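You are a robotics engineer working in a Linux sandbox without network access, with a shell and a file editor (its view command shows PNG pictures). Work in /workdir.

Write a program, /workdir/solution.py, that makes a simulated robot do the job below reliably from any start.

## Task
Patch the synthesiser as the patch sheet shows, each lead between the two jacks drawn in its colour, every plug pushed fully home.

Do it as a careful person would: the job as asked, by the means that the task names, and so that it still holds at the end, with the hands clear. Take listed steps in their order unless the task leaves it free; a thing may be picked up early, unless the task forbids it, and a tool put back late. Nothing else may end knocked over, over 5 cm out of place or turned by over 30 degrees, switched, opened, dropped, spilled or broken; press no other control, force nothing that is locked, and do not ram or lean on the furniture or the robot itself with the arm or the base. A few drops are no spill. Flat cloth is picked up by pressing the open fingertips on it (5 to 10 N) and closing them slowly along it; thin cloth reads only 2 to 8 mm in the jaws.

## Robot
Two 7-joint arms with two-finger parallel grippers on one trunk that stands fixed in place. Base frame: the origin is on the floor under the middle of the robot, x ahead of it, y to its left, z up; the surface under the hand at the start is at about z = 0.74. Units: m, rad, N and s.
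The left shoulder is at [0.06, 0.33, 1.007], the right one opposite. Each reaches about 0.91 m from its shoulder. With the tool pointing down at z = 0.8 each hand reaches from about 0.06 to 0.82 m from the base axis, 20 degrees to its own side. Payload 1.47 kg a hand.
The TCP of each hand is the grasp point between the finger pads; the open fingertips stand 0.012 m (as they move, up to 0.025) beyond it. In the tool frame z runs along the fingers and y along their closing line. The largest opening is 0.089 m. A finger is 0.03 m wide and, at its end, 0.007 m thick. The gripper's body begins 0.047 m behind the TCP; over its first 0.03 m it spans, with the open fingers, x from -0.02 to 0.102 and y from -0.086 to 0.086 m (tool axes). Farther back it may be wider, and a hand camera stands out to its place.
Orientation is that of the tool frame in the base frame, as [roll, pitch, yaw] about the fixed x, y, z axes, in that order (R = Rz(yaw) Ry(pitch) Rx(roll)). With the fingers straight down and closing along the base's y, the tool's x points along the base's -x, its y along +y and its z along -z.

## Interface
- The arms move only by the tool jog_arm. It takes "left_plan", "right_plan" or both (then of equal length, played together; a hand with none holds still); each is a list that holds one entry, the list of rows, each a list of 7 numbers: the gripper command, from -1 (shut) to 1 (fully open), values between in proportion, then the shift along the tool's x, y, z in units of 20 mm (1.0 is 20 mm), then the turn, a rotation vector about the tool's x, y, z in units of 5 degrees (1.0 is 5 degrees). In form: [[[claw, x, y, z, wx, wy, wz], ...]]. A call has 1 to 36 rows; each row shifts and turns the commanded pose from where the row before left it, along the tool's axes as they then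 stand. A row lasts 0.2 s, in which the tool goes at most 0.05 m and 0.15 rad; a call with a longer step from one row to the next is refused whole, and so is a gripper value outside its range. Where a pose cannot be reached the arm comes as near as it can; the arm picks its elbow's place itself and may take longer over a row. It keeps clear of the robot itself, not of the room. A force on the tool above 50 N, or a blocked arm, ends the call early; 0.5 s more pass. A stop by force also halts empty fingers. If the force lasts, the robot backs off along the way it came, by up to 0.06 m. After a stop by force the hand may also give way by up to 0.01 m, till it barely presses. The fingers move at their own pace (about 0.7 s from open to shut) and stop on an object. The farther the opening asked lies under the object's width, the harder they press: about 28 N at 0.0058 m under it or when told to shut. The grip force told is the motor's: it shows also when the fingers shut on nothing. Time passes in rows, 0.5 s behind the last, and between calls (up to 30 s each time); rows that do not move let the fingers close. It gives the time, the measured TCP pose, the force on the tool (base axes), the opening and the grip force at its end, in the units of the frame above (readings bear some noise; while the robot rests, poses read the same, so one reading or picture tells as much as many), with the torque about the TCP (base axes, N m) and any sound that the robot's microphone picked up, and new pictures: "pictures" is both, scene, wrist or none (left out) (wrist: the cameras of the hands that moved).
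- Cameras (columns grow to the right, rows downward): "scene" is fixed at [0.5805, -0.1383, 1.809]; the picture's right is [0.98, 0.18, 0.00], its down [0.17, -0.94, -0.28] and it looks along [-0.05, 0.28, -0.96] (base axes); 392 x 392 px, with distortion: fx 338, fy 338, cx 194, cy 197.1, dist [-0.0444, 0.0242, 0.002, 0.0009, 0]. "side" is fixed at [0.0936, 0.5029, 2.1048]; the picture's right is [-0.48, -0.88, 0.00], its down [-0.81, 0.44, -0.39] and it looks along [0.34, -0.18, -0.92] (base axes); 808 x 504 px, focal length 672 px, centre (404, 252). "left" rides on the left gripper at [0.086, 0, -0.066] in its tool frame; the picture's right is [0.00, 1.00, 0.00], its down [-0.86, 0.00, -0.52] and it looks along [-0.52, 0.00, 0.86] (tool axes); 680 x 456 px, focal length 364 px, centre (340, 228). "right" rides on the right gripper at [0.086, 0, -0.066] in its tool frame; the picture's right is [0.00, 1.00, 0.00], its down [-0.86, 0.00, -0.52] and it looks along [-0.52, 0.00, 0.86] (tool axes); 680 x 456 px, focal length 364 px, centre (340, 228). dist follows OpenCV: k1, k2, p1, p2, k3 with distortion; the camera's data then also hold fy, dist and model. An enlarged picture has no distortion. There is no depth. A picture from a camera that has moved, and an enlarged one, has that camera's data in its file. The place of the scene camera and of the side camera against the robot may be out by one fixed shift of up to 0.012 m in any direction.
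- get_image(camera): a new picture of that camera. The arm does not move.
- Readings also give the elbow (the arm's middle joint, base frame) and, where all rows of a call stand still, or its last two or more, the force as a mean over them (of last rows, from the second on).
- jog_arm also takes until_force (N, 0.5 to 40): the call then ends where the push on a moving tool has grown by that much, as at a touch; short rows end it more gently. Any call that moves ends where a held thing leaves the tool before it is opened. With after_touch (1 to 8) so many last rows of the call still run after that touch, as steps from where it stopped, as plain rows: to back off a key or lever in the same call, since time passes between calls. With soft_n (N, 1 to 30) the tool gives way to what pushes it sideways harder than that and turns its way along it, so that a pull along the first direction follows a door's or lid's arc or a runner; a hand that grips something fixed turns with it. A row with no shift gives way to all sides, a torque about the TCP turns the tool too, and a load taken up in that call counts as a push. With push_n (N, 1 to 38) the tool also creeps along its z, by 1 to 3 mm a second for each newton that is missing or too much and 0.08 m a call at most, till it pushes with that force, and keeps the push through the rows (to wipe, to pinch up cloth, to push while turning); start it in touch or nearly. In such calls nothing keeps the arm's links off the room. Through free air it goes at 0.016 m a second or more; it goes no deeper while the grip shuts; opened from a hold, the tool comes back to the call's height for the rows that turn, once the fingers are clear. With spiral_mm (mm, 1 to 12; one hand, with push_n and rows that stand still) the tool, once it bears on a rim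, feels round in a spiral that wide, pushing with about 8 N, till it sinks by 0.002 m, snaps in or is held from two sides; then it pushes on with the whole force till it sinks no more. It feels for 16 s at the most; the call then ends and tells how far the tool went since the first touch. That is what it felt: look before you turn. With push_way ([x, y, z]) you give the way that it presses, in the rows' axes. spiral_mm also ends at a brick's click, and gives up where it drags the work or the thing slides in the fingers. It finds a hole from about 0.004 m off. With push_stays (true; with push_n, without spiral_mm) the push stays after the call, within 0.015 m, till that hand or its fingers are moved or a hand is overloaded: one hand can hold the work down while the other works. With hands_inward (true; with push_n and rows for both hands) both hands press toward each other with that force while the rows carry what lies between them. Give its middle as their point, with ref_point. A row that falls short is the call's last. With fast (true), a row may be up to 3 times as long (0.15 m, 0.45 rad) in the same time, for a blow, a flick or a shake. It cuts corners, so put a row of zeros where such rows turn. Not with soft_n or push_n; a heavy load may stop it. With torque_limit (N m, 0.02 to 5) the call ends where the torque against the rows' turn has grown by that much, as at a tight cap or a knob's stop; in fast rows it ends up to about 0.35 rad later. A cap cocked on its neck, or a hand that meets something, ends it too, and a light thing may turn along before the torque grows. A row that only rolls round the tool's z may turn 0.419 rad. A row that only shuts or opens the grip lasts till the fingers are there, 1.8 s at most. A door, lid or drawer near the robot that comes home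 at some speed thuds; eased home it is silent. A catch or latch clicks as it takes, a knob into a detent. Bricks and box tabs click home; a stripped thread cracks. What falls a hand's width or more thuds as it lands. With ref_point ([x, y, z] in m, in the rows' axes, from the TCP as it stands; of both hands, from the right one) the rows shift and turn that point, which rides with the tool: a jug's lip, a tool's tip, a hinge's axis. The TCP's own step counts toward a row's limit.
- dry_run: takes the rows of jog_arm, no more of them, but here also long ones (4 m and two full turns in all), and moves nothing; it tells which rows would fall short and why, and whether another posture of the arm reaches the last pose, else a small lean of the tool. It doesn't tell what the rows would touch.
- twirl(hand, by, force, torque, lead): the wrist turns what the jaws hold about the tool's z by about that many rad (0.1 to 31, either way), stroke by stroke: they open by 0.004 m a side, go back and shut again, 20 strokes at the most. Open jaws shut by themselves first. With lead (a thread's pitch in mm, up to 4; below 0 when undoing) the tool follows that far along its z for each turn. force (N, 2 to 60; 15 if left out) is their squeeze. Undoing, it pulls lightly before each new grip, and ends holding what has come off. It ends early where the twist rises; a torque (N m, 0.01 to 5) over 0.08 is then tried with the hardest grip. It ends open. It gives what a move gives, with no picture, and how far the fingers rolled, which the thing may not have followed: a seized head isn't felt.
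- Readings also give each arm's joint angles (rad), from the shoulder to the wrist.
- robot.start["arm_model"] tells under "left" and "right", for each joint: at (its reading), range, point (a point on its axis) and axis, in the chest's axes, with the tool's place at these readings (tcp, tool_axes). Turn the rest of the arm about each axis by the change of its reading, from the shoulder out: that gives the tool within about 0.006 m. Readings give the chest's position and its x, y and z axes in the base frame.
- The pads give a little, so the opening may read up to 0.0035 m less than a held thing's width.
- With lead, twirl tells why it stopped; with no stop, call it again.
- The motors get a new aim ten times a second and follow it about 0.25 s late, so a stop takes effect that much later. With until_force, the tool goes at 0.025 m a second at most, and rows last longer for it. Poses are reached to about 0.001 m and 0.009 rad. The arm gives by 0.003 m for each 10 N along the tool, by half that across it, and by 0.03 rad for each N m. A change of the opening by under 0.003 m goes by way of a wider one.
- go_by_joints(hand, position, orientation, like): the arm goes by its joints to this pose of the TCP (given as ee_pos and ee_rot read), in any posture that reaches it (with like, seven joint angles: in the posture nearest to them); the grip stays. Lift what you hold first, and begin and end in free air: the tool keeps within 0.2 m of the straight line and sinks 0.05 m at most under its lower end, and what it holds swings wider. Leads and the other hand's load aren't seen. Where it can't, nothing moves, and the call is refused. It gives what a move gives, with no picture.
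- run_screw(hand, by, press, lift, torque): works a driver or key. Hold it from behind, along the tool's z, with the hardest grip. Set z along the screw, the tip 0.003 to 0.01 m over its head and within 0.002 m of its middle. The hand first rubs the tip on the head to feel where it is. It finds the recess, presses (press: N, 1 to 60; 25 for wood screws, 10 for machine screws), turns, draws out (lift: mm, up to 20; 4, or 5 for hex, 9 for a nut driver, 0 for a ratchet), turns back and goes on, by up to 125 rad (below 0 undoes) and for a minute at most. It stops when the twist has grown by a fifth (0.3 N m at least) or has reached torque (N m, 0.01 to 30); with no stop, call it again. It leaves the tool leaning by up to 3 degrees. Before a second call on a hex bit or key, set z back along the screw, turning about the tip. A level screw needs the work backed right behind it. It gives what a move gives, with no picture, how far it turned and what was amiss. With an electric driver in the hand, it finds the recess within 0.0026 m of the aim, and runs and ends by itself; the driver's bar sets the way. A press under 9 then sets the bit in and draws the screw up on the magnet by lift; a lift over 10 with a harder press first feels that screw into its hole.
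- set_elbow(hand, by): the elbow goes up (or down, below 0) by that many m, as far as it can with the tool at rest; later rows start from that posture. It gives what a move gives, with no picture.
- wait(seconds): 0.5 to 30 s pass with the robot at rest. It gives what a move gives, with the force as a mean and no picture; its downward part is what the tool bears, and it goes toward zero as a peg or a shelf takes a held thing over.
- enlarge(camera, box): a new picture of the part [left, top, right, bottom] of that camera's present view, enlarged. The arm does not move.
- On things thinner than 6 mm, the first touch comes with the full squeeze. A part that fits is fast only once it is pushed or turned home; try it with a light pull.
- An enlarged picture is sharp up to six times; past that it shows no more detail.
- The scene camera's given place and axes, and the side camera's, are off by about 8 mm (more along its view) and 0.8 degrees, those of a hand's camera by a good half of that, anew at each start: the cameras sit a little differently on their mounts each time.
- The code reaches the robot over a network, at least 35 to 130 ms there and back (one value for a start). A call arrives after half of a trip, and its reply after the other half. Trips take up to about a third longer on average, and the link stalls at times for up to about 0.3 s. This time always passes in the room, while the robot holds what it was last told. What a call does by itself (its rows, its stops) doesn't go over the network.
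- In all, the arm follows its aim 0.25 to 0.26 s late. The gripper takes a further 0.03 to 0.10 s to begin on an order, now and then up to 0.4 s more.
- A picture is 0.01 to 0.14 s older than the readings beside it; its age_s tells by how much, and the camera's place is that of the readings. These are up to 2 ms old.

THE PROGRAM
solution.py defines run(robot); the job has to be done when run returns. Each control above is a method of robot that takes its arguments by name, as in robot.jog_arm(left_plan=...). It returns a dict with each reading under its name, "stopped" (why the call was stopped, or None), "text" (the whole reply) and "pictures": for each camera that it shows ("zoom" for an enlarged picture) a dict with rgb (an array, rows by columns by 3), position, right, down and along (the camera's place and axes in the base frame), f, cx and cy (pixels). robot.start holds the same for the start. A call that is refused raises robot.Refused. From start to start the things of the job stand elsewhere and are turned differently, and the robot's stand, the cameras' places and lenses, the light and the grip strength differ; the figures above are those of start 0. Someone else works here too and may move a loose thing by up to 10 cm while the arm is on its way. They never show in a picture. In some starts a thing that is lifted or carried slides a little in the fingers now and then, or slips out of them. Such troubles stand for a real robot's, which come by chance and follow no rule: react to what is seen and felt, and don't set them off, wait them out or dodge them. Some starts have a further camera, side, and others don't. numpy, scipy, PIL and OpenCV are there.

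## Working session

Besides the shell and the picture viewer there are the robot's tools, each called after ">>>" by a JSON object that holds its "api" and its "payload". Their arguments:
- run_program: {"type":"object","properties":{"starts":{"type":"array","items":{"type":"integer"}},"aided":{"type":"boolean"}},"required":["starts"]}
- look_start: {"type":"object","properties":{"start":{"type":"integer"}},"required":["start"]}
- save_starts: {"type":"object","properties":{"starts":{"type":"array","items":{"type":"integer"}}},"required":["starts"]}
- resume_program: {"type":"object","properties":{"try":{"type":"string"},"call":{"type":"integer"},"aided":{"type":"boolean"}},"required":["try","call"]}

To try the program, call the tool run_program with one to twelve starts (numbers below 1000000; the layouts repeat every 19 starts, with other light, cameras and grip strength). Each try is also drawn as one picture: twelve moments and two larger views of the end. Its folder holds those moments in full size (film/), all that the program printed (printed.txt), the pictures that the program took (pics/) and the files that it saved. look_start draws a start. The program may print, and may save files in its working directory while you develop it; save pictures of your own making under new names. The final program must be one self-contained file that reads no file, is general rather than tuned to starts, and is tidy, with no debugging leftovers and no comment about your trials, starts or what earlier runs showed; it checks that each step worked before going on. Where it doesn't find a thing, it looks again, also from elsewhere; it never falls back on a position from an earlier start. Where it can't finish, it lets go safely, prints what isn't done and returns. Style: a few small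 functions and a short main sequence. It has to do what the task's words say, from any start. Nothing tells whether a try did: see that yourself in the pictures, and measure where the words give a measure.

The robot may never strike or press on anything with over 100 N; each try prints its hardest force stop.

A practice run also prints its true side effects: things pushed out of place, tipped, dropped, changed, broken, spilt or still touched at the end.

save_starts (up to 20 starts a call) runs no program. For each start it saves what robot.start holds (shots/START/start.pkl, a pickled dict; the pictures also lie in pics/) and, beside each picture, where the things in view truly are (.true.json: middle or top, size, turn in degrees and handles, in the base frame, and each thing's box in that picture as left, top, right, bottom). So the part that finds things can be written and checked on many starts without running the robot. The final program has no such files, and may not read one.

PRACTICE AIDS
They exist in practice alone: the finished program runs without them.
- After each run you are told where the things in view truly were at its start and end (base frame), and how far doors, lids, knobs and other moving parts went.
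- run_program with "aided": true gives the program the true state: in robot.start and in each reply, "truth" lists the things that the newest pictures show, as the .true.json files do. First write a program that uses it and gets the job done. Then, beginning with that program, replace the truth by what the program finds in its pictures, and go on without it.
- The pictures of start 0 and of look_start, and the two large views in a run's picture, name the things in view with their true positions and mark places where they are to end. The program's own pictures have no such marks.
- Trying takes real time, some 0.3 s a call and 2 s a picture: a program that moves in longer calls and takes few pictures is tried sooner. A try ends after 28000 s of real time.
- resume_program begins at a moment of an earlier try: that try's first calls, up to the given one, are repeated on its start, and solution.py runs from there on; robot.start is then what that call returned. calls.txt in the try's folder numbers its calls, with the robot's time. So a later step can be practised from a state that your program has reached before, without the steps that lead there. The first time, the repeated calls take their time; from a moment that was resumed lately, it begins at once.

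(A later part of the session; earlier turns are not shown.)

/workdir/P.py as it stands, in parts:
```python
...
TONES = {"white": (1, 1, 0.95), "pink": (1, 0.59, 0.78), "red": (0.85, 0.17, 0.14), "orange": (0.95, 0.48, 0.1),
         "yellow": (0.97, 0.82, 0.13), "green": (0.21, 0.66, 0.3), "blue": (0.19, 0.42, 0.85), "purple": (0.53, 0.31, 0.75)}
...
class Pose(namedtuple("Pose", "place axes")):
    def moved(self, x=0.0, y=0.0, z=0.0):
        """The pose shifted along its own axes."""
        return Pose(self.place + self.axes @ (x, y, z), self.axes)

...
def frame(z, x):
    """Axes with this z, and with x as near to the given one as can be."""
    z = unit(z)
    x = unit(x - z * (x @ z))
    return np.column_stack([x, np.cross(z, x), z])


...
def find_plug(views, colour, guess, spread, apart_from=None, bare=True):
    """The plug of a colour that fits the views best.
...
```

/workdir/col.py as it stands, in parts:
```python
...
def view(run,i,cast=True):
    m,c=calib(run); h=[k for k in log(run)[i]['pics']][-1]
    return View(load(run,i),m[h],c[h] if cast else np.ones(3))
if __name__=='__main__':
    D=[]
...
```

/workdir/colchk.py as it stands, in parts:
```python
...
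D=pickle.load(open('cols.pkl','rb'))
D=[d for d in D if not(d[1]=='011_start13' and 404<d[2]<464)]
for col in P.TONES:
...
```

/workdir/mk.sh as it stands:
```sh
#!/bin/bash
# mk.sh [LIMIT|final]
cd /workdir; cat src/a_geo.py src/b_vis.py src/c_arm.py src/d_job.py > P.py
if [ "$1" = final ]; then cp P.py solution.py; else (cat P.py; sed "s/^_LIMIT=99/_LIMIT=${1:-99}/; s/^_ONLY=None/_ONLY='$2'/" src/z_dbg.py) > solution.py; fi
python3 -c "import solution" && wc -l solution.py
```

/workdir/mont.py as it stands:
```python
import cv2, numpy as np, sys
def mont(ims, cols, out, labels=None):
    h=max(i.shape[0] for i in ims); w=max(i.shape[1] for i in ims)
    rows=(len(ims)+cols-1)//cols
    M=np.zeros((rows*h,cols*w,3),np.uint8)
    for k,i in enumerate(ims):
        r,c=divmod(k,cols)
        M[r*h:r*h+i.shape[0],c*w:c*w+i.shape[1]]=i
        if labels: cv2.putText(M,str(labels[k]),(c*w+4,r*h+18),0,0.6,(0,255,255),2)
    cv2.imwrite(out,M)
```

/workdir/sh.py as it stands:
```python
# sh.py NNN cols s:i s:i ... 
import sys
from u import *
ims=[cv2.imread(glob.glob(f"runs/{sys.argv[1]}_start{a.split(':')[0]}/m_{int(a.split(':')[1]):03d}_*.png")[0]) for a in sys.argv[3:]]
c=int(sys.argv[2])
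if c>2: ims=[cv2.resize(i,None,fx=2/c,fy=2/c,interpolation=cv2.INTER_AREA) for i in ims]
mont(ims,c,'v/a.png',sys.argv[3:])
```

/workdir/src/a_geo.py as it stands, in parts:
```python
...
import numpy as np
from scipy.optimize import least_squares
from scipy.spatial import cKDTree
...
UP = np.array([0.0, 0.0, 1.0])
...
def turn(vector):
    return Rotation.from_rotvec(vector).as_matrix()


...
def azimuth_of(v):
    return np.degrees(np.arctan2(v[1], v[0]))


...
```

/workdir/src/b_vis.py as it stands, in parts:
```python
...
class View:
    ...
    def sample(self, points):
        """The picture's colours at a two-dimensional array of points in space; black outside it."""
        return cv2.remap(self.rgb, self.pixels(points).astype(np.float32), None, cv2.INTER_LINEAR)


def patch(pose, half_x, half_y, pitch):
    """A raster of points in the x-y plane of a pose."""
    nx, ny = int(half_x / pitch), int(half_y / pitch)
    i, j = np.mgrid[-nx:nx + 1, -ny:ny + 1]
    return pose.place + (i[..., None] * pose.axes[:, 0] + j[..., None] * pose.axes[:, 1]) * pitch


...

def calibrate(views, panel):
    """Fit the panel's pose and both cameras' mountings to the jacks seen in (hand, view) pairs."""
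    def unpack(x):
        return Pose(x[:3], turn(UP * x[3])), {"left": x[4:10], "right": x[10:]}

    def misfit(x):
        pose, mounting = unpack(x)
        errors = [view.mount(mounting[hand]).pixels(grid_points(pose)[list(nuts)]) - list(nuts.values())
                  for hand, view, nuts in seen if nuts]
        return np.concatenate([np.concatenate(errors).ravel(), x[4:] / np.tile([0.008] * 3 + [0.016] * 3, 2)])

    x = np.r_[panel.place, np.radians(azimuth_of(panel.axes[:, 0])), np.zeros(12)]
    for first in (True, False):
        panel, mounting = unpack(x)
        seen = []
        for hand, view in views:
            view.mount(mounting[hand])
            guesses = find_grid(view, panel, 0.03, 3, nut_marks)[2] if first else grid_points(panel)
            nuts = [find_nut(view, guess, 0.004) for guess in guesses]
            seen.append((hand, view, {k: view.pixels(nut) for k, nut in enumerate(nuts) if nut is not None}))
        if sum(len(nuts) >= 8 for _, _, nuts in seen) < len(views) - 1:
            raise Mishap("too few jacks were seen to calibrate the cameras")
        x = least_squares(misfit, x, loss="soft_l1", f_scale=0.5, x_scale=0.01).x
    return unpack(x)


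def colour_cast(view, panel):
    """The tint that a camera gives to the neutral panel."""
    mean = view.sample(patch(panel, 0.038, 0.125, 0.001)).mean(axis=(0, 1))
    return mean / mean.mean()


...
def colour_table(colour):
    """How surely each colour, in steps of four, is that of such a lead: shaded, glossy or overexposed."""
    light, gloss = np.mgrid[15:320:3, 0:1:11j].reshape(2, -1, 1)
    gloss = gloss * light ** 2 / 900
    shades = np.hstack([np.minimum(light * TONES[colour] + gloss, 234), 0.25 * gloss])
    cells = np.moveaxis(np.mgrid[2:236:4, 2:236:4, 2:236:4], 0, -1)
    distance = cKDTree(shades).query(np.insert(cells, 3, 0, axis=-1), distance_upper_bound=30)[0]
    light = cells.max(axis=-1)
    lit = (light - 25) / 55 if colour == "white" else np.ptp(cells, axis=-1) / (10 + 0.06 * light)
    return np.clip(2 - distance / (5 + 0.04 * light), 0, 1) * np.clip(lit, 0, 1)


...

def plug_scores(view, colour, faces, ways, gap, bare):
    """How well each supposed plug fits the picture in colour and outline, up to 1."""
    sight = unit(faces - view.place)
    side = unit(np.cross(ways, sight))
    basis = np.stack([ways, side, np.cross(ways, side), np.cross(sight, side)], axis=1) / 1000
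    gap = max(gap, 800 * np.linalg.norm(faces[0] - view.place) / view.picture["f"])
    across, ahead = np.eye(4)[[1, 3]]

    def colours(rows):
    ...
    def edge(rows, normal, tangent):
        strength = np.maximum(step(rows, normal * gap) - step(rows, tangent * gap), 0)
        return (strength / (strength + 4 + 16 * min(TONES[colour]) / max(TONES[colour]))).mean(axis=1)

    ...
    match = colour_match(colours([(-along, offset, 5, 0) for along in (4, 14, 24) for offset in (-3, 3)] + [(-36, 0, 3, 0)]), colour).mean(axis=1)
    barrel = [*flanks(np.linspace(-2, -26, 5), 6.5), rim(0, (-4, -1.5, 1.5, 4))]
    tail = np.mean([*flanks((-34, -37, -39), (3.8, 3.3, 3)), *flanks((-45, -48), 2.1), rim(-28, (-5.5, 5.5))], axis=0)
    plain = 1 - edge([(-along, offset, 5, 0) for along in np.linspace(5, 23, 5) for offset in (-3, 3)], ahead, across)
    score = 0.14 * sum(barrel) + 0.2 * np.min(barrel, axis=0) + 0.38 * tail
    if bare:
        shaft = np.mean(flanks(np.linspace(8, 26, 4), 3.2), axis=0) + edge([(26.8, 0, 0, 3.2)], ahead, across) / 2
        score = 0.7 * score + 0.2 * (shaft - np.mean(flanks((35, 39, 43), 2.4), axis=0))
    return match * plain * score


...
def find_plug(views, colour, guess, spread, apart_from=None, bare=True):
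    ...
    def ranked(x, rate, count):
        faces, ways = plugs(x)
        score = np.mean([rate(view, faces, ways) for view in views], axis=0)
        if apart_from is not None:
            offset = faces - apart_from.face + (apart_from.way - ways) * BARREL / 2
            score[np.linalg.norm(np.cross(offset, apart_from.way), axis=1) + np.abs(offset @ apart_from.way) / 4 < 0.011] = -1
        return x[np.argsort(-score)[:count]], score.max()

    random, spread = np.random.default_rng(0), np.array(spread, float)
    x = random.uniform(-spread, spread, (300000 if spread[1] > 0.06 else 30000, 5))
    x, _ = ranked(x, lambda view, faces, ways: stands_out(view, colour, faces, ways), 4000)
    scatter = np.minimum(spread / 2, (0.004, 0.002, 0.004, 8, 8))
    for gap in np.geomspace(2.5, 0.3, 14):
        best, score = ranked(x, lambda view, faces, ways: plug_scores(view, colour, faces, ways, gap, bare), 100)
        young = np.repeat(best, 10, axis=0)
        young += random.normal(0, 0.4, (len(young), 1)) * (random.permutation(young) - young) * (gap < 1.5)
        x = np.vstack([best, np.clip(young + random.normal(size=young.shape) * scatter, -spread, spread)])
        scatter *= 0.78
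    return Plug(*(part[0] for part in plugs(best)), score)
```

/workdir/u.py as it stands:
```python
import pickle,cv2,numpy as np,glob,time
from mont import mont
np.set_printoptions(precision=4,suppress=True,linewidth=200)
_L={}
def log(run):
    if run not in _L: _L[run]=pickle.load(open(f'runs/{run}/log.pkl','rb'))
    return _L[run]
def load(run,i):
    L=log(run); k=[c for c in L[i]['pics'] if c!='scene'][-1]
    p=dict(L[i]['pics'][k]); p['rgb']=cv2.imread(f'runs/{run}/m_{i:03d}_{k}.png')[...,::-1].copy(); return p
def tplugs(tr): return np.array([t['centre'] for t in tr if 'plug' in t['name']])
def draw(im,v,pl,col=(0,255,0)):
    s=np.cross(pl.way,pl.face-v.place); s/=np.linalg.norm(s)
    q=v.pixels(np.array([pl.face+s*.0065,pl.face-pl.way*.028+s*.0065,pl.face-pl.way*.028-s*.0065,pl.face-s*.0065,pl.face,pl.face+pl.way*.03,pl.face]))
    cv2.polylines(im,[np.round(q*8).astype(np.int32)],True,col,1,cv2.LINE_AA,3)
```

View /workdir/v/a.png

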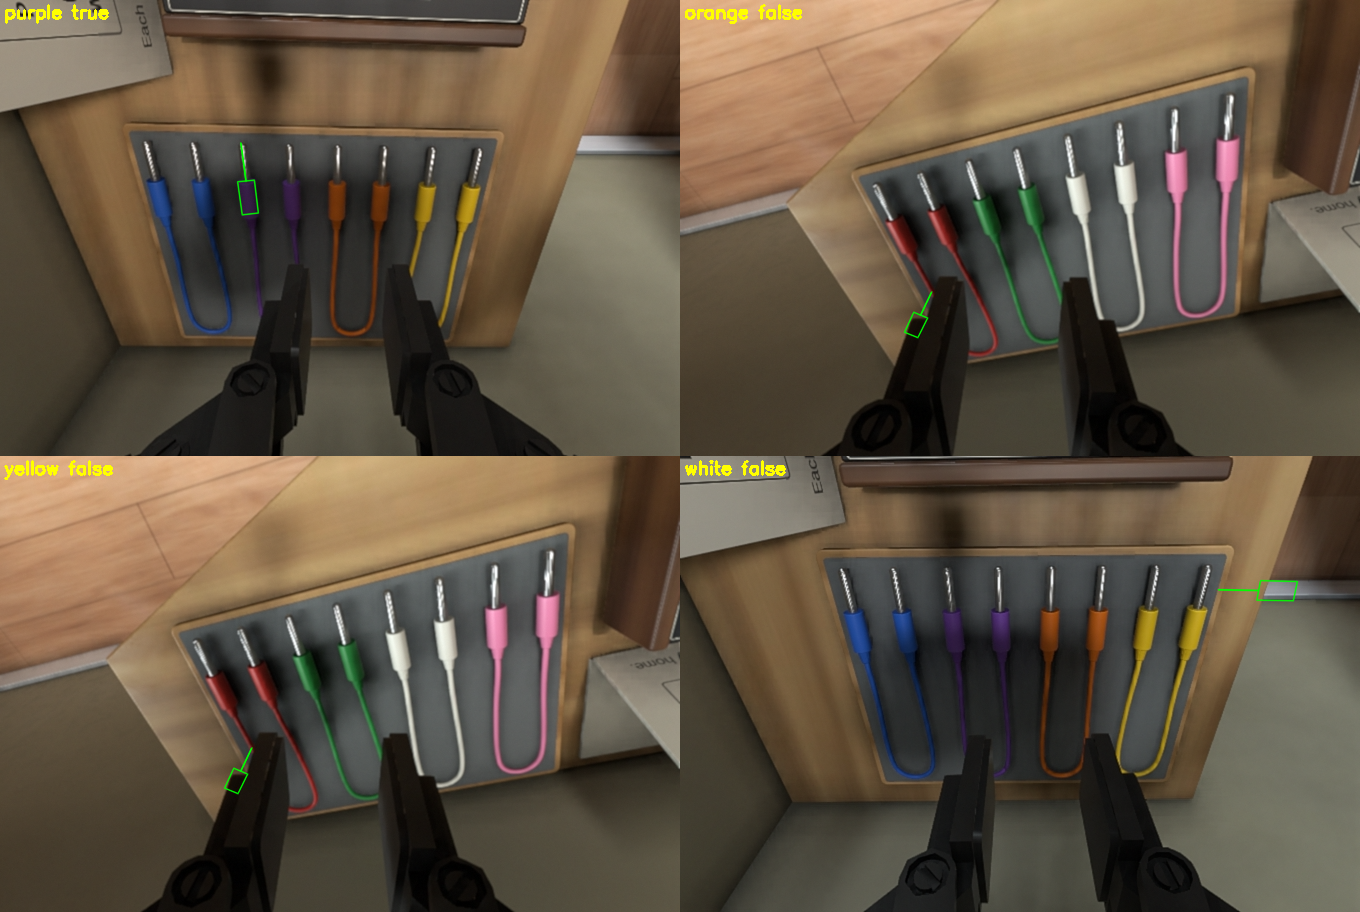

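```bash
cd /workdir && python3 - <<'E'
s=open('src/b_vis.py').read()
s=s.replace('''else np.ptp(cells, axis=-1) / (10 + 0.06 * light)''','''else (np.ptp(cells, axis=-1) - 10) / (18 + 0.02 * light)''')
s=s.replace("(strength + 4 + 16 * min(TONES[colour]) / max(TONES[colour]))","(strength + 4 + 16 * min(TONES[colour]) ** 2)")
s=s.replace("def plug_scores(view, colour, faces, ways, gap, bare):","def plug_scores(view, colour, faces, ways, gap, bare, strictness=0.5):")
s=s.replace("return match * plain * score","return match ** strictness * plain * score")
s=s.replace('''    random, spread = np.random.default_rng(0), np.array(spread, float)
    x = random.uniform(-spread, spread, (300000 if spread[1] > 0.06 else 30000, 5))''','''    random, spread = np.random.default_rng(0), np.array(spread, float)
    count, strictness = (300000, 1) if spread[1] > 0.06 else (30000, 0.5)
    x = random.uniform(-spread, spread, (count, 5))''')
s=s.replace("plug_scores(view, colour, faces, ways, gap, bare), 100)","plug_scores(view, colour, faces, ways, gap, bare, strictness), 100)")
open('src/b_vis.py','w').write(s)
E
./mk.sh 9; cat > tp.py <<'E'
import P,sys
from col import *
from P import *
def print_marks(view,pose,hx,hy,pitch):
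    rgb=view.sample(patch(pose,hx,hy,pitch))
    grey=np.log(rgb.min(axis=2)+25)
    k=int(.005/pitch)|1
    return np.clip(grey-cv2.medianBlur(grey,5) if 0 else cv2.morphologyEx(grey,cv2.MORPH_TOPHAT,np.ones((k,k))),0,.6)
if __name__=='__main__':
  for run in ('011_start7','011_start13','011_start6'):
    L=log(run); c=[r for r in L if r['name']=='calibrate'][-1]; panel=Pose(*c['out'][0]); vs=[view(run,k) for _,(_,k) in c['args'][0]]
    out=[]
    for h in np.arange(0,.0061,.0005):
        M=np.array([print_marks(v,panel.moved(x=.02,z=-h),.095,.16,.0005) for v in vs])
        out.append((round(h*1000,1),round(float((M.mean(0)**2).mean()*1000),2)))
    print(run,out)
  M=np.array([print_marks(v,panel.moved(x=.02,z=-.0025),.095,.16,.0005) for v in vs])
  cv2.imwrite('v/a.png',np.hstack([np.median(M,0)[::-1,::-1]*400,M[1][::-1,::-1]*400]))
E
python3 tp.py
```

```text
859 solution.py
011_start7 [(np.float64(0.0), 34.68), (np.float64(0.5), 34.29), (np.float64(1.0), 33.57), (np.float64(1.5), 33.0), (np.float64(2.0), 31.78), (np.float64(2.5), 30.4), (np.float64(3.0), 29.16), (np.float64(3.5), 28.11), (np.float64(4.0), 27.37), (np.float64(4.5), 26.87), (np.float64(5.0), 26.43), (np.float64(5.5), 25.93), (np.float64(6.0), 25.47)]
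011_start13 [(np.float64(0.0), 39.91), (np.float64(0.5), 39.62), (np.float64(1.0), 37.96), (np.float64(1.5), 36.0), (np.float64(2.0), 34.26), (np.float64(2.5), 32.34), (np.float64(3.0), 30.82), (np.float64(3.5), 29.52), (np.float64(4.0), 28.61), (np.float64(4.5), 27.96), (np.float64(5.0), 27.25), (np.float64(5.5), 26.65), (np.float64(6.0), 26.15)]
011_start6 [(np.float64(0.0), 31.37), (np.float64(0.5), 30.91), (np.float64(1.0), 29.11), (np.float64(1.5), 27.24), (np.float64(2.0), 25.92), (np.float64(2.5), 24.53), (np.float64(3.0), 23.56), (np.float64(3.5), 22.63), (np.float64(4.0), 21.96), (np.float64(4.5), 21.43), (np.float64(5.0), 20.97), (np.float64(5.5), 20.51), (np.float64(6.0), 20.08)][ WARN:0@19.863] global loadsave.cpp:1063 imwrite_ Unsupported depth image for selected encoder is fallbacked to CV_8U.
```

View /workdir/v/a.png

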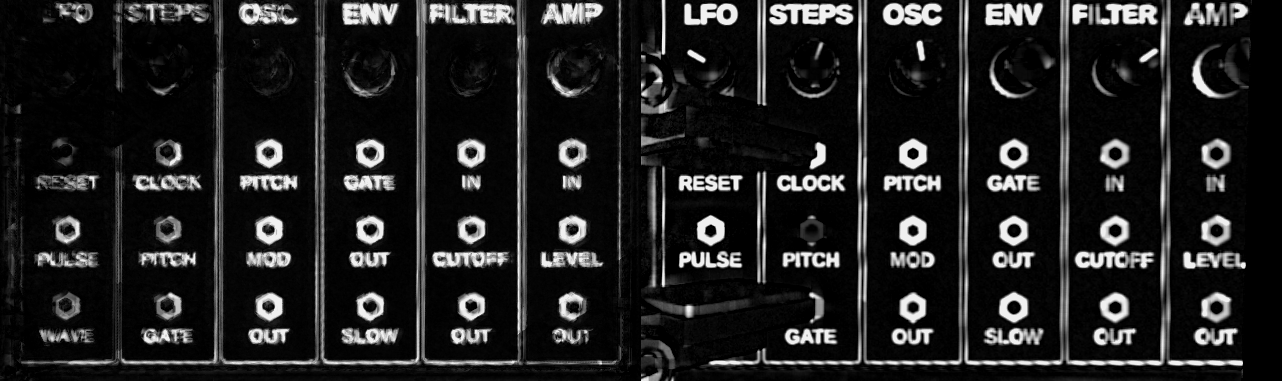

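```bash
cd /workdir && python3 - <<'E'
s=open('src/b_vis.py').read()
a=s.index("def colour_cast")
s=s[:a]+'''def print_marks(view, panel, margin=0):
    """The panel's white lettering, lines and nuts, in a raster of one pixel to the millimetre."""
    points = patch(panel.moved(x=0.03), 0.0955 + margin / 1000, 0.1505 + margin / 1000, 0.001)
    grey = np.log(view.sample(points).min(axis=2) + 25)
    marks = np.clip(cv2.morphologyEx(grey, cv2.MORPH_TOPHAT, np.ones((5, 5))), 0, 0.5)
    return cv2.GaussianBlur(marks, (0, 0), 0.7) - cv2.GaussianBlur(marks, (0, 0), 4)


def match_panel(view, panel, pattern):
    """Where the panel's printed pattern lies now, and how well it matches there, up to 1."""
    def likeness(x):
        marks = print_marks(view, shifted(x))
        return np.sum(marks * pattern) / np.sqrt(np.sum(marks ** 2) * np.sum(pattern[marks != 0] ** 2) + 1e-9)

    def shifted(x):
        return Pose(panel.place, panel.axes @ turn(UP * np.radians(x[2]))).moved(x=x[0] / 1000, y=x[1] / 1000)

    def best_shift(angle):
        totals = cv2.matchTemplate(print_marks(view, shifted((0, 0, angle)), 110), pattern, cv2.TM_CCORR)
        return totals.max(), (*np.subtract(np.unravel_index(totals.argmax(), totals.shape), 110), angle)

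    start = np.array(max(map(best_shift, range(-20, 21)))[1], float)
    fit = minimize(lambda x: -likeness(x), start, method="Nelder-Mead",
                   options={"initial_simplex": start + np.vstack([np.zeros(3), np.eye(3) / 2]), "xatol": 0.05})
    return shifted(fit.x), -fit.fun


'''+s[a:]
open('src/b_vis.py','w').write(s)
s=open('src/a_geo.py').read()
s=s.replace("import least_squares","import least_squares, minimize")
open('src/a_geo.py','w').write(s)
E
./mk.sh 9; cat > tp.py <<'E'
import P,sys
from col import *
from P import *
from multiprocessing import Pool
def one(run):
    L=log(run); c=[r for r in L if r['name']=='calibrate'][-1]; panel=Pose(*c['out'][0]); vs=[view(run,k) for _,(_,k) in c['args'][0]]
    pat=np.mean([print_marks(v,panel) for v in vs],axis=0); out=[]
    for i,r in enumerate(L):
        if r['name']=='note' and r['who']=='insert': jack=r['out'][0]
        if r['name']=='get_image' and 'insert' in r['who']:
            t=time.process_time(); p,f=match_panel(view(run,i),panel,pat); t=time.process_time()-t
            d=(p.place+p.axes@((jack-panel.place)@panel.axes)-jack)*1000
            out.append(f"{d[0]:.1f},{d[1]:.1f},{azimuth_of(p.axes[:,0])-azimuth_of(panel.axes[:,0]):.1f}|{f:.2f}")
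    return run[9:]+f' ({t:.1f}s) '+' '.join(out[:16] if 'start10' not in run else out[::2]+out[-4:])
if __name__=='__main__':
    for o in Pool(2).map(one,[f'011_start{s}' for s in (2,4,6,7,10,12)]): print(o)
E
OMP_NUM_THREADS=1 python3 tp.py
```

```text
886 solution.py
2 (4.7s) 0.3,-0.4,-0.2|0.60 -0.2,-0.3,-0.0|0.81 0.1,-0.5,-0.1|0.60 -0.3,-0.5,-0.0|0.78 0.2,-0.3,-0.2|0.45 -0.4,-0.4,-0.0|0.73 -0.0,-0.4,-0.1|0.45 -0.3,-0.7,-0.1|0.71 -0.2,-0.2,-0.2|0.44 -0.5,-0.7,-0.0|0.63 0.1,-0.4,-0.1|0.54 -0.9,-0.5,-0.0|0.60 -0.3,-0.2,-0.1|0.48 -0.7,-0.4,0.0|0.54 -0.3,-0.4,-0.0|0.52 -0.7,-0.9,-0.0|0.49
4 (4.8s) -1.1,0.0,-0.1|0.52 -0.9,0.5,-0.0|0.76 -0.8,-0.4,0.0|0.45 -0.4,0.5,-0.1|0.72 -0.1,99.5,-0.2|0.37 -0.2,0.2,-0.1|0.68 -0.8,-0.8,-0.1|0.36 -0.1,0.2,-0.0|0.66 -0.3,-0.6,-0.1|0.41 0.7,0.1,-0.1|0.57 0.1,0.1,-0.1|0.59 0.6,-0.4,-0.1|0.55 0.3,-1.1,0.0|0.47 0.9,-0.8,-0.0|0.47 0.7,-1.1,0.0|0.51 1.1,-0.4,-0.1|0.42
6 (5.5s) -0.3,0.4,-0.1|0.57 -0.4,0.1,0.0|0.80 -0.2,0.1,-0.1|0.59 -0.2,0.2,-0.0|0.75 -0.2,-0.1,-0.2|0.41 -0.0,0.1,0.1|0.71 -0.2,-0.1,-0.1|0.46 0.2,0.2,-0.0|0.70 -0.1,-0.4,-0.1|0.49 0.0,-0.0,-0.1|0.60 0.2,-0.1,-0.0|0.62 -0.0,-0.1,-0.1|0.57 0.2,-0.3,-0.0|0.49 0.0,-0.3,-0.0|0.51 0.4,-0.4,0.0|0.48 0.4,-0.5,-0.0|0.46
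7 (4.8s) -1.9,-1.2,-0.2|0.53 -0.6,1.0,-0.1|0.74 -1.3,-1.4,-0.1|0.49 -17.0,-7.0,5.8|0.71 -17.3,-6.7,5.8|0.70 -17.2,-6.7,5.8|0.70 -17.5,-6.9,5.8|0.71 -17.1,-6.7,5.8|0.70 -28.6,-16.8,5.6|0.44 -31.0,-16.6,6.2|0.44 -40.6,81.9,6.1|0.38 -30.6,-17.4,6.3|0.46 -41.2,81.5,6.2|0.38 -24.7,-17.3,6.3|0.45 -24.9,-17.4,6.3|0.44 -24.5,-17.3,6.3|0.44
10 (5.1s) -0.6,0.1,-0.2|0.59 -0.2,0.2,-0.1|0.76 -0.3,0.1,-0.1|0.74 -0.4,0.2,-0.1|0.58 -0.3,99.5,-0.2|0.40 -0.4,0.1,-0.2|0.45 -0.1,-0.4,-0.0|0.45 0.1,-0.1,-0.1|0.57 -0.1,-0.2,-0.0|0.47 0.5,-0.7,-0.0|0.47 -56.9,-10.6,-8.8|0.42 -56.9,-10.7,-8.8|0.43 -56.9,-10.6,-8.8|0.42 -56.9,-10.9,-8.9|0.41 -56.9,-10.7,-8.8|0.43 -56.2,-10.8,-8.7|0.43
12 (5.3s) -6.9,99.4,-0.1|0.47 -1.1,1.0,-0.0|0.75 -1.4,-0.3,-0.1|0.51 -0.4,0.5,-0.1|0.74 -7.6,98.9,-0.2|0.35 -0.7,0.3,-0.0|0.71 -1.1,-1.0,-0.1|0.39 0.1,0.8,-0.1|0.69 -0.6,-0.9,-0.2|0.44 0.6,0.6,-0.1|0.61 -0.2,0.1,-0.1|0.60 0.7,0.2,-0.0|0.60 -0.2,-1.1,-0.1|0.47 1.6,0.0,-0.1|0.54 1.0,-1.3,-0.0|0.53 1.9,0.5,-0.0|0.46
```

```bash
cd /workdir && python3 - <<'E'
s=open('src/b_vis.py').read()
a=s.index("def match_panel"); b=s.index("def colour_cast")
s=s[:a]+'''def match_panel(view, panel, pattern):
    """Where the panel's printed pattern lies now, and how well it matches there, up to 1."""
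    marks = print_marks(view, panel, 120)

    def cut_out(x, shape):
        """The marks about a middle shifted by x[:2] millimetres and turned by x[2] degrees."""
        axes = turn(UP * np.radians(x[2]))[:2, :2]
        corner = (np.array(marks.shape) - 1) / 2 + x[:2] - axes @ (np.array(shape) - 1) / 2
        return cv2.warpAffine(marks, np.column_stack([axes[::-1, ::-1], corner[::-1]]), shape[::-1], flags=cv2.WARP_INVERSE_MAP | cv2.INTER_CUBIC)

    def unlikeness(x):
        part = cut_out(x, pattern.shape)
        return -np.sum(part * pattern) / np.sqrt(np.sum(part ** 2) * np.sum(pattern[part != 0] ** 2) + 1e-9)

    def best_shift(angle):
        totals = cv2.matchTemplate(cut_out(np.array([0, 0, angle]), marks.shape), pattern, cv2.TM_CCORR)
        shift = np.subtract(np.unravel_index(totals.argmax(), totals.shape), 120)
        return totals.max(), (*turn(UP * np.radians(angle))[:2, :2] @ shift, angle)

    starts = (0, 0, 0), max(map(best_shift, range(-20, 21)))[1]
    fit = min((minimize(unlikeness, start, method="Nelder-Mead", options={"initial_simplex": start + np.eye(4, 3) / 2, "xatol": 0.05})
               for start in starts), key=lambda fit: fit.fun)
    middle = panel.moved(x=0.03 + fit.x[0] / 1000, y=fit.x[1] / 1000)
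    return Pose(middle.place, panel.axes @ turn(UP * np.radians(fit.x[2]))).moved(x=-0.03), -fit.fun


'''+s[b:]
open('src/b_vis.py','w').write(s)
E
./mk.sh 9; sed -i 's/for s in (2,4,6,7,10,12)/for s in (4,7,10,12)/' tp.py; OMP_NUM_THREADS=1 python3 tp.py
```

```text
893 solution.py
4 (0.9s) -1.0,0.1,-0.1|0.52 -0.8,0.5,-0.1|0.75 -0.7,-0.3,-0.1|0.45 -0.4,0.5,-0.1|0.70 -1.0,-0.1,-0.2|0.40 -0.2,0.2,-0.1|0.67 -0.7,-0.8,-0.2|0.36 -0.1,0.2,-0.1|0.66 -0.2,-0.5,-0.2|0.41 0.7,0.2,-0.1|0.57 0.0,-0.0,-0.0|0.59 0.6,-0.3,-0.0|0.55 0.1,-0.9,-0.0|0.46 1.1,-0.8,0.0|0.46 0.7,-1.2,0.0|0.51 1.2,-0.4,-0.0|0.40
7 (0.8s) -1.8,-1.1,-0.2|0.53 -0.7,1.0,-0.0|0.74 -1.3,-1.3,-0.2|0.48 -17.0,-7.0,5.8|0.70 -17.2,-6.7,5.8|0.70 -17.2,-6.7,5.8|0.69 -17.4,-6.9,5.8|0.70 -17.0,-6.7,5.8|0.69 -37.5,82.3,5.6|0.37 -30.9,-16.8,6.2|0.43 -40.6,82.1,6.2|0.38 -40.6,81.6,6.2|0.38 -40.9,81.7,6.2|0.37 -24.6,-17.1,6.2|0.44 -24.8,-17.3,6.2|0.43 -24.5,-17.2,6.2|0.43
10 (0.8s) -0.7,0.1,-0.1|0.58 -0.2,0.2,-0.1|0.74 -0.4,0.1,-0.1|0.73 -0.5,0.0,-0.1|0.57 -0.7,-0.1,-0.2|0.45 -0.4,-0.0,-0.1|0.45 -0.2,-0.3,-0.1|0.45 0.2,-0.2,-0.1|0.56 -0.1,-0.1,-0.0|0.48 0.4,-0.7,-0.0|0.45 -56.7,-10.8,-8.8|0.42 -56.7,-10.7,-8.8|0.43 -56.7,-10.8,-8.8|0.42 -56.6,-10.9,-8.7|0.41 -56.7,-10.7,-8.8|0.43 -56.4,-11.0,-8.7|0.43
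12 (0.9s) -6.9,99.2,-0.1|0.46 -1.1,0.9,0.0|0.75 -1.3,-0.2,-0.0|0.51 -0.4,0.4,-0.0|0.72 -7.2,98.7,-0.2|0.36 -0.7,0.2,-0.1|0.70 -1.3,-1.0,-0.1|0.39 0.0,0.8,-0.1|0.69 -0.7,-1.0,-0.1|0.44 0.8,0.5,-0.1|0.60 0.0,0.0,-0.0|0.59 0.7,0.2,-0.0|0.60 -0.1,-0.9,-0.1|0.46 1.6,0.0,-0.1|0.54 1.0,-1.2,-0.0|0.52 1.6,0.4,-0.1|0.46
```

```bash
cd /workdir && cat > th.py <<'E'
import P,sys
from col import *
from P import *
from multiprocessing import Pool
def one(run):
    L=log(run); out=[]; first=False; res=[]
    for i,r in enumerate(L):
        if 'left_ee_pos' in r: last=r
        if r['name']=='note' and r['who']=='lead': col=r['out'][0]
        if r['name']=='take' or 'take' in r['who']: first=True
        if r['name']=='note' and r['who']=='insert': g=r['out'][1]
        if r['name']=='get_image' and 'insert' in r['who'] and (first or run=='011_start10'):
            first=False
            hand=Pose(np.array(last['left_ee_pos']),Rotation.from_euler('xyz',last['left_ee_rot']).as_matrix())
            guess=Pose(hand.place+hand.axes@g[0],frame(hand.axes[:,0],hand.axes@g[1]))
            p=find_plug([view(run,i)],col,guess,(.008,.0012,.006,.5,25))
            f=(p.face-guess.place)@hand.axes*1000; w=p.way@hand.axes; tip=f+(w-g[1])*30
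            res.append((run,i,p,tip,f))
            out.append(f"{tip[0]:.1f},{tip[2]:.0f}|{p.fit*10:.0f}")
    return run[9:]+' '+' '.join(out[:20]),res
if __name__=='__main__':
    R=[]
    for o,res in Pool(2).map(one,[f'011_start{s}' for s in (2,4,6,9,10,12,13)]): print(o); R+=res
    pickle.dump(R,open('th.pkl','wb'))
E
OMP_NUM_THREADS=1 python3 th.py
```

```text
2 -4.7,7|3 9.0,4|4 -8.5,2|5 8.7,5|7 7.3,5|4 11.0,2|5 1.4,3|6 9.1,4|7 8.1,4|5 9.5,4|7 0.5,-0|5 10.4,2|6 7.0,5|3 7.9,5|5 10.9,3|5 9.2,5|7
4 -16.0,5|3 6.4,6|4 -15.7,-7|3 4.3,7|6 9.0,1|4 -2.6,3|6 5.4,3|5 -4.8,8|7 9.0,3|5 8.3,4|6 1.7,3|5 -0.5,4|6 11.9,4|3 9.1,5|5 14.3,-5|6 10.6,4|6
6 -14.2,6|2 7.9,6|2 6.9,5|4 -14.5,-7|5 7.7,5|2 8.6,3|4 8.5,3|6 -12.7,-8|5 9.8,2|4 8.2,4|5 -3.0,8|6 9.6,2|4 9.4,3|3 11.2,0|4 10.6,2|6 9.9,4|6
9 -12.8,4|3 7.4,4|4 6.2,6|3 -13.5,-8|5 -2.8,7|3 8.3,6|5 12.6,-1|6 10.1,2|6 -1.8,5|5 -5.1,8|6 0.9,3|5 -16.2,-4|4 -1.4,4|4 6.4,6|5 3.8,6|6 6.8,6|6
10 7.1,4|3 7.0,6|4 8.2,4|5 12.6,1|4 -18.8,-11|2 14.5,-1|3 -15.5,-10|4 11.7,-5|6 7.2,4|4 5.9,6|6 9.8,5|6 12.2,-0|7 -2.1,6|6 2.4,-1|7 1.7,-1|3 6.2,6|6 9.1,2|4 -4.7,6|6 9.9,-1|6 4.4,-6|7
12 -18.2,5|2 6.0,3|5 4.1,-1|6 5.3,5|8 5.1,6|4 5.5,5|7 4.7,4|7 7.2,5|7 7.7,6|6 8.3,6|7 -0.4,2|4 7.3,5|7 9.9,-0|4 16.3,-5|5 10.1,5|6 6.1,6|8
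13 7.7,5|3 6.9,5|6 -8.1,-9|4 6.7,4|7 3.7,7|5 -4.5,8|7 -2.6,8|7 -14.6,-6|6 0.5,6|7 10.7,1|7
```

```bash
cd /workdir && python3 lg.py 011_start9 460 478 | cut -c1-150; python3 - <<'E'
from u import *
L=log('011_start9')
for i in (268,269,270,465,466): print(i,L[i]['left_ee_pos'],L[i]['left_force'],L[i]['left_moment'],L[i]['left_finger_force'],L[i].get('heard'))
for s in (2,4,6,7,9,10,12,13):
    L=log(f'011_start{s}'); o=[]
    for i,r in enumerate(L):
        if r['name']=='note' and r['who']=='insert': home=r['out'][0][2]+r['out'][1][0][2]
        if r['who'].endswith('insert.push') and 'left_ee_pos' in r and r['left_ee_pos'][2]-home<.02: o.append(f"{(r['left_ee_pos'][2]-home)*1000:.0f}{'' if r.get('heard') else '!'}"); ff=r['left_finger_force']
    print(s,ff,' '.join(o))
E
python3 sh.py 011 2 9:265 9:462
```

```text
460 insert note [([0.5423,0.1183,0.7905]),[([-0.001,0.,0.0343]),([-0.0002,0.,1.]),1.0],[115]]
461 insert.move t=714 r4 L(0.543,0.120,0.870) w12.8
463 insert NUT (0.0,-0.5,0.0)
464 insert.move t=715 r3 L(0.542,0.118,0.858) w12.8
465 insert.push t=720 r15 L(0.542,0.119,0.827) w12.8 the left tool went since the first touch: [0.0002, 0.0003, -0.0173] | stopped in row 3 (left hand
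466 insert.push t=722 r4 L(0.543,0.118,0.822) w12.8 F(-10,4,23) heard: snap
467 insert.grip t=723 r6 L(0.543,0.117,0.823) w25.4 F(-1,-1,2)
468 insert.move t=726 r6 L(0.543,0.117,1.010) w25.4
469 take.swing t=731 r7 L(0.455,-0.020,1.035) w25.4
470 take.move t=732 r1 L(0.457,-0.018,1.010) w39.8
472 take PLUG pink fit 0.65 (0.457,-0.023,0.920) way (-0.36,-0.45,-0.82)
473 take.move t=736 r3 L(0.468,-0.007,0.949) w39.8
474 take.pinch.grip t=737 r3 L(0.468,-0.007,0.949) w13.0
475 take.grip t=738 r3 R(0.454,-0.038,0.903) w34.6
476 take.move t=739 r2 R(0.493,-0.076,0.904) w34.6
477 move t=743 r8 L(0.579,0.016,0.965) w13.0 R(0.560,-0.278,1.021) w34.6
268 [0.5449, 0.219, 0.8269] [0.2, 0.2, 0.5] [0.0, 0.0, 0.02] 28.1 None
269 [0.546, 0.2174, 0.8199] [-9.1, 2.1, 21.5] [0.03, 0.33, 0.03] 27.9 None
270 [0.5441, 0.2207, 0.9528] [1.0, 0.4, -0.3] [0.01, 0.01, 0.04] 27.7 None
465 [0.5419, 0.1191, 0.8273] [-0.6, 0.5, 0.3] [-0.01, -0.01, 0.01] 27.7 None
466 [0.543, 0.1177, 0.8221] [-9.7, 3.6, 23.4] [-0.02, 0.27, 0.0] 28.1 snap
2 20.0 -10 -11 -6 -10 -10 -10 -6 -10 -6 -9 -10 -6 -6 -12 -5 -10
4 27.7 1 0 2 0 0 -1 0 -0 0 0 1 -1 1 0 -0 1
6 26.2 -3 -2 -2 -4 -5 -1 -9 -4 -9 -10 -3 -2 -2 -2 -1 -5
7 24.6 -0 0 2 16! 9! -7! -7! -5! -6! 17! 4! -8! -8! -7! -9! -9! -9! -6! -7! -8! -9! -9! -10! -10! -10! -8! -9! -7! -9! -10! -10! -9! -10!
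9 27.5 -3 -2 -0 -4 -2 -1 3! -4! -5 -1 -2 -1 0 -1 3! -3 -1 -3 -1
10 28.2 1 19! -2! -4! -9! -9! -9! 0 -1 0 0 1 -1 3 -2 1 -1 0 -1 -2 18! 5! -2! -3! -6! -7!
12 28.0 2 0 1 -0 2 1 -0 0 1 0 0 -0 1 -0 0 0
13 27.9 1 1 0 -1 -0 1 -0 0 1 -1
```

View /workdir/v/a.png

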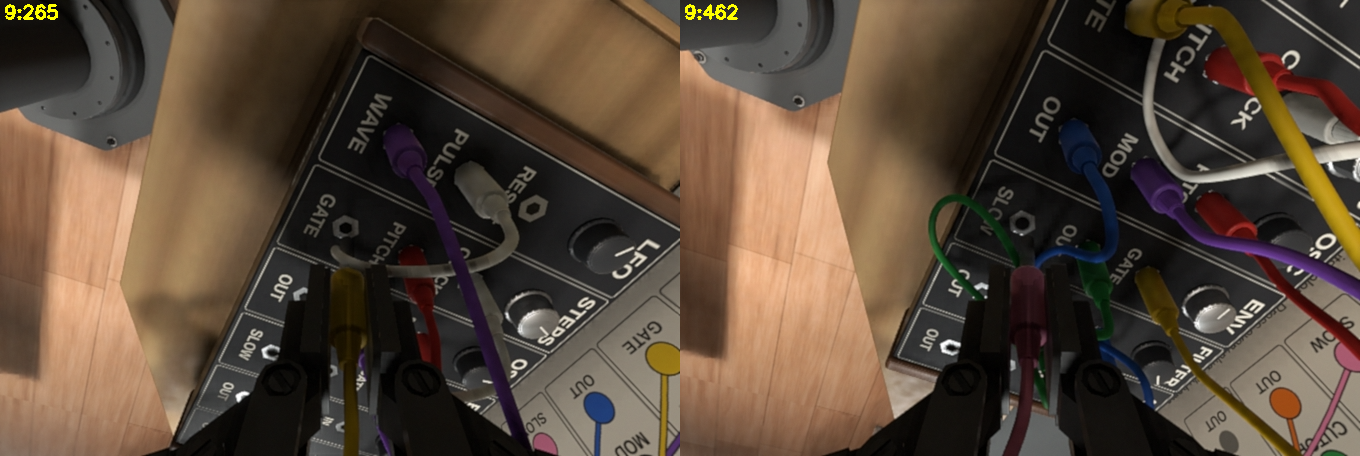

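```bash
cd /workdir && python3 lg.py 011_start10 125 132 -q | cut -c1-260; python3 lg.py 011_start7 -14 -q| cut -c1-200 | head -9; python3 lg.py 011_start2 124 133 -q | cut -c1-140 | grep " L("; python3 lg.py 011_start2 141 150 -q | cut -c1-140| grep " L("; python3 - <<'E'
from u import *
print(log('011_start7')[0].keys())
E
```

```text
125 insert.push t=240 r35 L(0.608,0.219,0.816) w12.6 F(-0,-4,9) q(0.0,1.9,0.0,0.8,-0.9) the left tool went since the first touch: [-0.0066, 0.0005, -0.0001]
126 insert.push t=241 r4 L(0.608,0.219,0.816) w12.6 F(-13,-1,35) q(0.0,1.9,0.0,0.8,-0.9)
127 insert.move t=243 r6 L(0.612,0.223,0.944) w12.6 q(0.0,1.7,-0.0,1.2,-0.8)
128 insert.move MISHAP ('thelefthandfellshortofitsgoal',)
129 let_go.grip t=244 r2 L(0.612,0.223,0.944) w29.5 q(0.0,1.7,-0.0,1.2,-0.8) heard: thud
130 let_go.grip t=245 r1 R(0.555,-0.275,1.020) w30.0 q(0.3,1.8,-0.0,1.3,-2.0)
131 let_go.rise.move t=246 r1 L(0.613,0.222,1.010) w29.5 q(0.0,1.5,-0.0,1.3,-0.8)
728 insert NUT (0.5,-2.8,0.0)
729 insert.move t=1421 r2 L(0.491,0.110,0.858) w12.6 q(0.0,2.1,0.0,0.8,2.5)
730 insert.push t=1441 r39 L(0.485,0.108,0.815) w12.6 F(2,-3,7) q(0.0,2.2,0.0,0.7,2.5) the left tool went since the first touch: [-0.0068, -0.0012, 0.0002]
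731 insert.push t=1442 r2 L(0.485,0.108,0.815) w12.6 F(-12,4,38) q(-0.0,2.2,0.0,0.7,2.5)
732 insert.move t=1444 r4 L(0.490,0.113,0.945) w12.6 q(-0.0,2.0,0.0,1.0,2.5)
733 insert.move MISHAP ('thelefthandfellshortofitsgoal',)
734 let_go.grip t=1445 r1 L(0.490,0.113,0.945) w29.5 q(-0.0,2.0,0.0,1.0,2.5) heard: thud
735 let_go.move t=1452 r11 R(0.584,-0.161,0.818) w6.2 q(0.4,1.9,-0.2,0.8,-2.4)
736 let_go.grip t=1452 r3 R(0.584,-0.161,0.818) w30.0 q(0.4,1.9,-0.2,0.8,-2.4)
124 move t=175 r8 L(0.570,0.239,1.024) w12.6 q(-0.2,1.7,0.0,1.3,2.2) R(0.479,0.084,0.902) w5.9 q(0.2,1.4,1.2,1.7,1.4)
126 insert.move t=178 r9 L(0.569,0.238,0.872) w12.6 q(-0.1,2.0,0.1,0.9,2.1)
129 insert.move t=179 r8 L(0.569,0.238,0.857) w12.6 q(-0.2,2.0,0.1,0.8,2.1)
130 insert.push t=184 r21 L(0.568,0.237,0.819) w12.6 q(-0.2,2.0,0.1,0.7,2.1) the left tool went since the first touch: [0.0005, -0.0001, -0.
131 insert.grip t=185 r3 L(0.568,0.235,0.820) w24.3 F(-4,-1,3) q(-0.2,2.0,0.1,0.7,2.1)
132 insert.move t=188 r8 L(0.569,0.237,1.017) w25.6 q(-0.2,1.7,0.0,1.3,2.2) heard: pop
141 move t=206 r7 L(0.607,0.186,0.966) w12.7 q(-0.2,1.6,0.1,1.2,-0.8) R(0.545,-0.256,1.020) w34.6 q(0.2,1.8,-0.0,1.3,-1.9)
143 insert.move t=207 r3 L(0.605,0.188,0.869) w12.7 q(-0.2,1.8,0.1,0.9,-0.9)
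146 insert.move t=208 r2 L(0.605,0.187,0.859) w12.7 q(-0.2,1.8,0.1,0.9,-0.9)
147 insert.push t=214 r12 L(0.606,0.187,0.815) w12.7 q(-0.2,1.8,0.1,0.8,-0.9) the left tool went since the first touch: [0.0001, -0.0004, -0
148 insert.grip t=215 r2 L(0.607,0.187,0.815) w25.5 q(-0.2,1.8,0.1,0.8,-0.9)
149 insert.move t=218 r3 L(0.605,0.188,1.015) w25.5 q(-0.2,1.5,0.1,1.3,-0.8)
dict_keys(['stopped', 'text', 'time_s', 'left_ee_pos', 'left_ee_rot', 'left_force', 'left_moment', 'left_grip_width', 'left_finger_force', 'left_joint angles', 'left_elbow', 'right_ee_pos', 'right_ee_rot', 'right_force', 'right_moment', 'right_grip_width', 'right_finger_force', 'right_joint angles', 'right_elbow', "left joints allow a turn about the tool's z of", "right joints allow a turn about the tool's z of", 'chest position', 'chest axes', 'head pan, tilt', 'truth', 'name', 'who', 'real', 'opts', 'pics'])
```

```bash
cd /workdir && cat > tp2.py <<'E'
import P,sys
from col import *
from P import *
from multiprocessing import Pool
def one(run):
    L=log(run); c=[r for r in L if r['name']=='calibrate'][-1]; panel=Pose(*c['out'][0]); vs=[view(run,k) for _,(_,k) in c['args'][0]]
    pat=np.mean([print_marks(v,panel) for v in vs],axis=0); out=[]
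    for i,r in enumerate(L):
        if r['name']=='note' and r['who']=='insert': jack,g,az=r['out']
        if r['name']=='get_image' and 'insert' in r['who']: pic=i
        if r['who'].endswith('insert.push') and r.get('heard')=='snap' and 'first touch' in r['text']:
            p,f=match_panel(view(run,pic),panel,pat)
            d=(p.place+p.axes@((jack-panel.place)@panel.axes)-jack)*1000
            R=Rotation.from_euler('xyz',r['left_ee_rot']).as_matrix()
            e=(np.array(r['left_ee_pos'])+R@g[0]-jack)*1000
            w=[l for l in r['text'].split('\n') if 'first touch' in l][0]; w=eval(w[w.index('['):])
            if np.abs(d).max()<5: out.append((az[0],*d[:2],*e[:2],w[2]*1000))
    return np.array(out)
if __name__=='__main__':
    S=(2,4,6,9,10,12,13); R=Pool(2).map(one,[f'011_start{s}' for s in S])
    for s,X in zip(S,R):
        for az in (115,-60): Y=X[X[:,0]==az]; print(s,az,'seen',Y[:,1:3].mean(0).round(1),'ended',Y[:,3:5].mean(0).round(1),'rim',(Y[:,5]<-26).sum(),len(Y))
    X=np.vstack(R); print('rms ended',np.sqrt((X[:,3:5]**2).mean(0)),'rms ended-seen',np.sqrt(((X[:,3:5]-X[:,1:3])**2).mean(0)),'half',np.sqrt(((X[:,3:5]-X[:,1:3]/2)**2).mean(0)))
E
OMP_NUM_THREADS=1 python3 tp2.py
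```

```text
2 115 seen [-0.1 -0.4] ended [ 0.1 -0.6] rim 3 7
2 -60 seen [-0.4 -0.6] ended [-0.2 -0.7] rim 3 8
4 115 seen [-0.4 -0.5] ended [-0.3 -0.5] rim 3 7
4 -60 seen [0.3 0. ] ended [ 0.3 -0. ] rim 1 8
6 115 seen [-0.1 -0. ] ended [-0.2 -0.4] rim 2 7
6 -60 seen [ 0.1 -0.1] ended [ 0.1 -0.4] rim 1 8
9 115 seen [ 0.  -0.4] ended [ 0.3 -0.4] rim 0 6
9 -60 seen [-0.5 -0.3] ended [ 0.1 -0.6] rim 1 8
10 115 seen [-0.3 -0.2] ended [-0.  0.] rim 1 7
10 -60 seen [ 0.1 -0. ] ended [0.4 0.4] rim 0 6
12 115 seen [-0.5 -0.9] ended [-0.1 -1.2] rim 3 5
12 -60 seen [0.3 0.4] ended [ 0.4 -0.4] rim 0 8
13 115 seen [-1.1 -0.2] ended [-1.3 -0.4] rim 1 2
13 -60 seen [-0.2  0.4] ended [-0.1 -0.2] rim 1 5
rms ended [0.541  0.5721] rms ended-seen [0.3849 0.4818] half [0.3728 0.4793]
```

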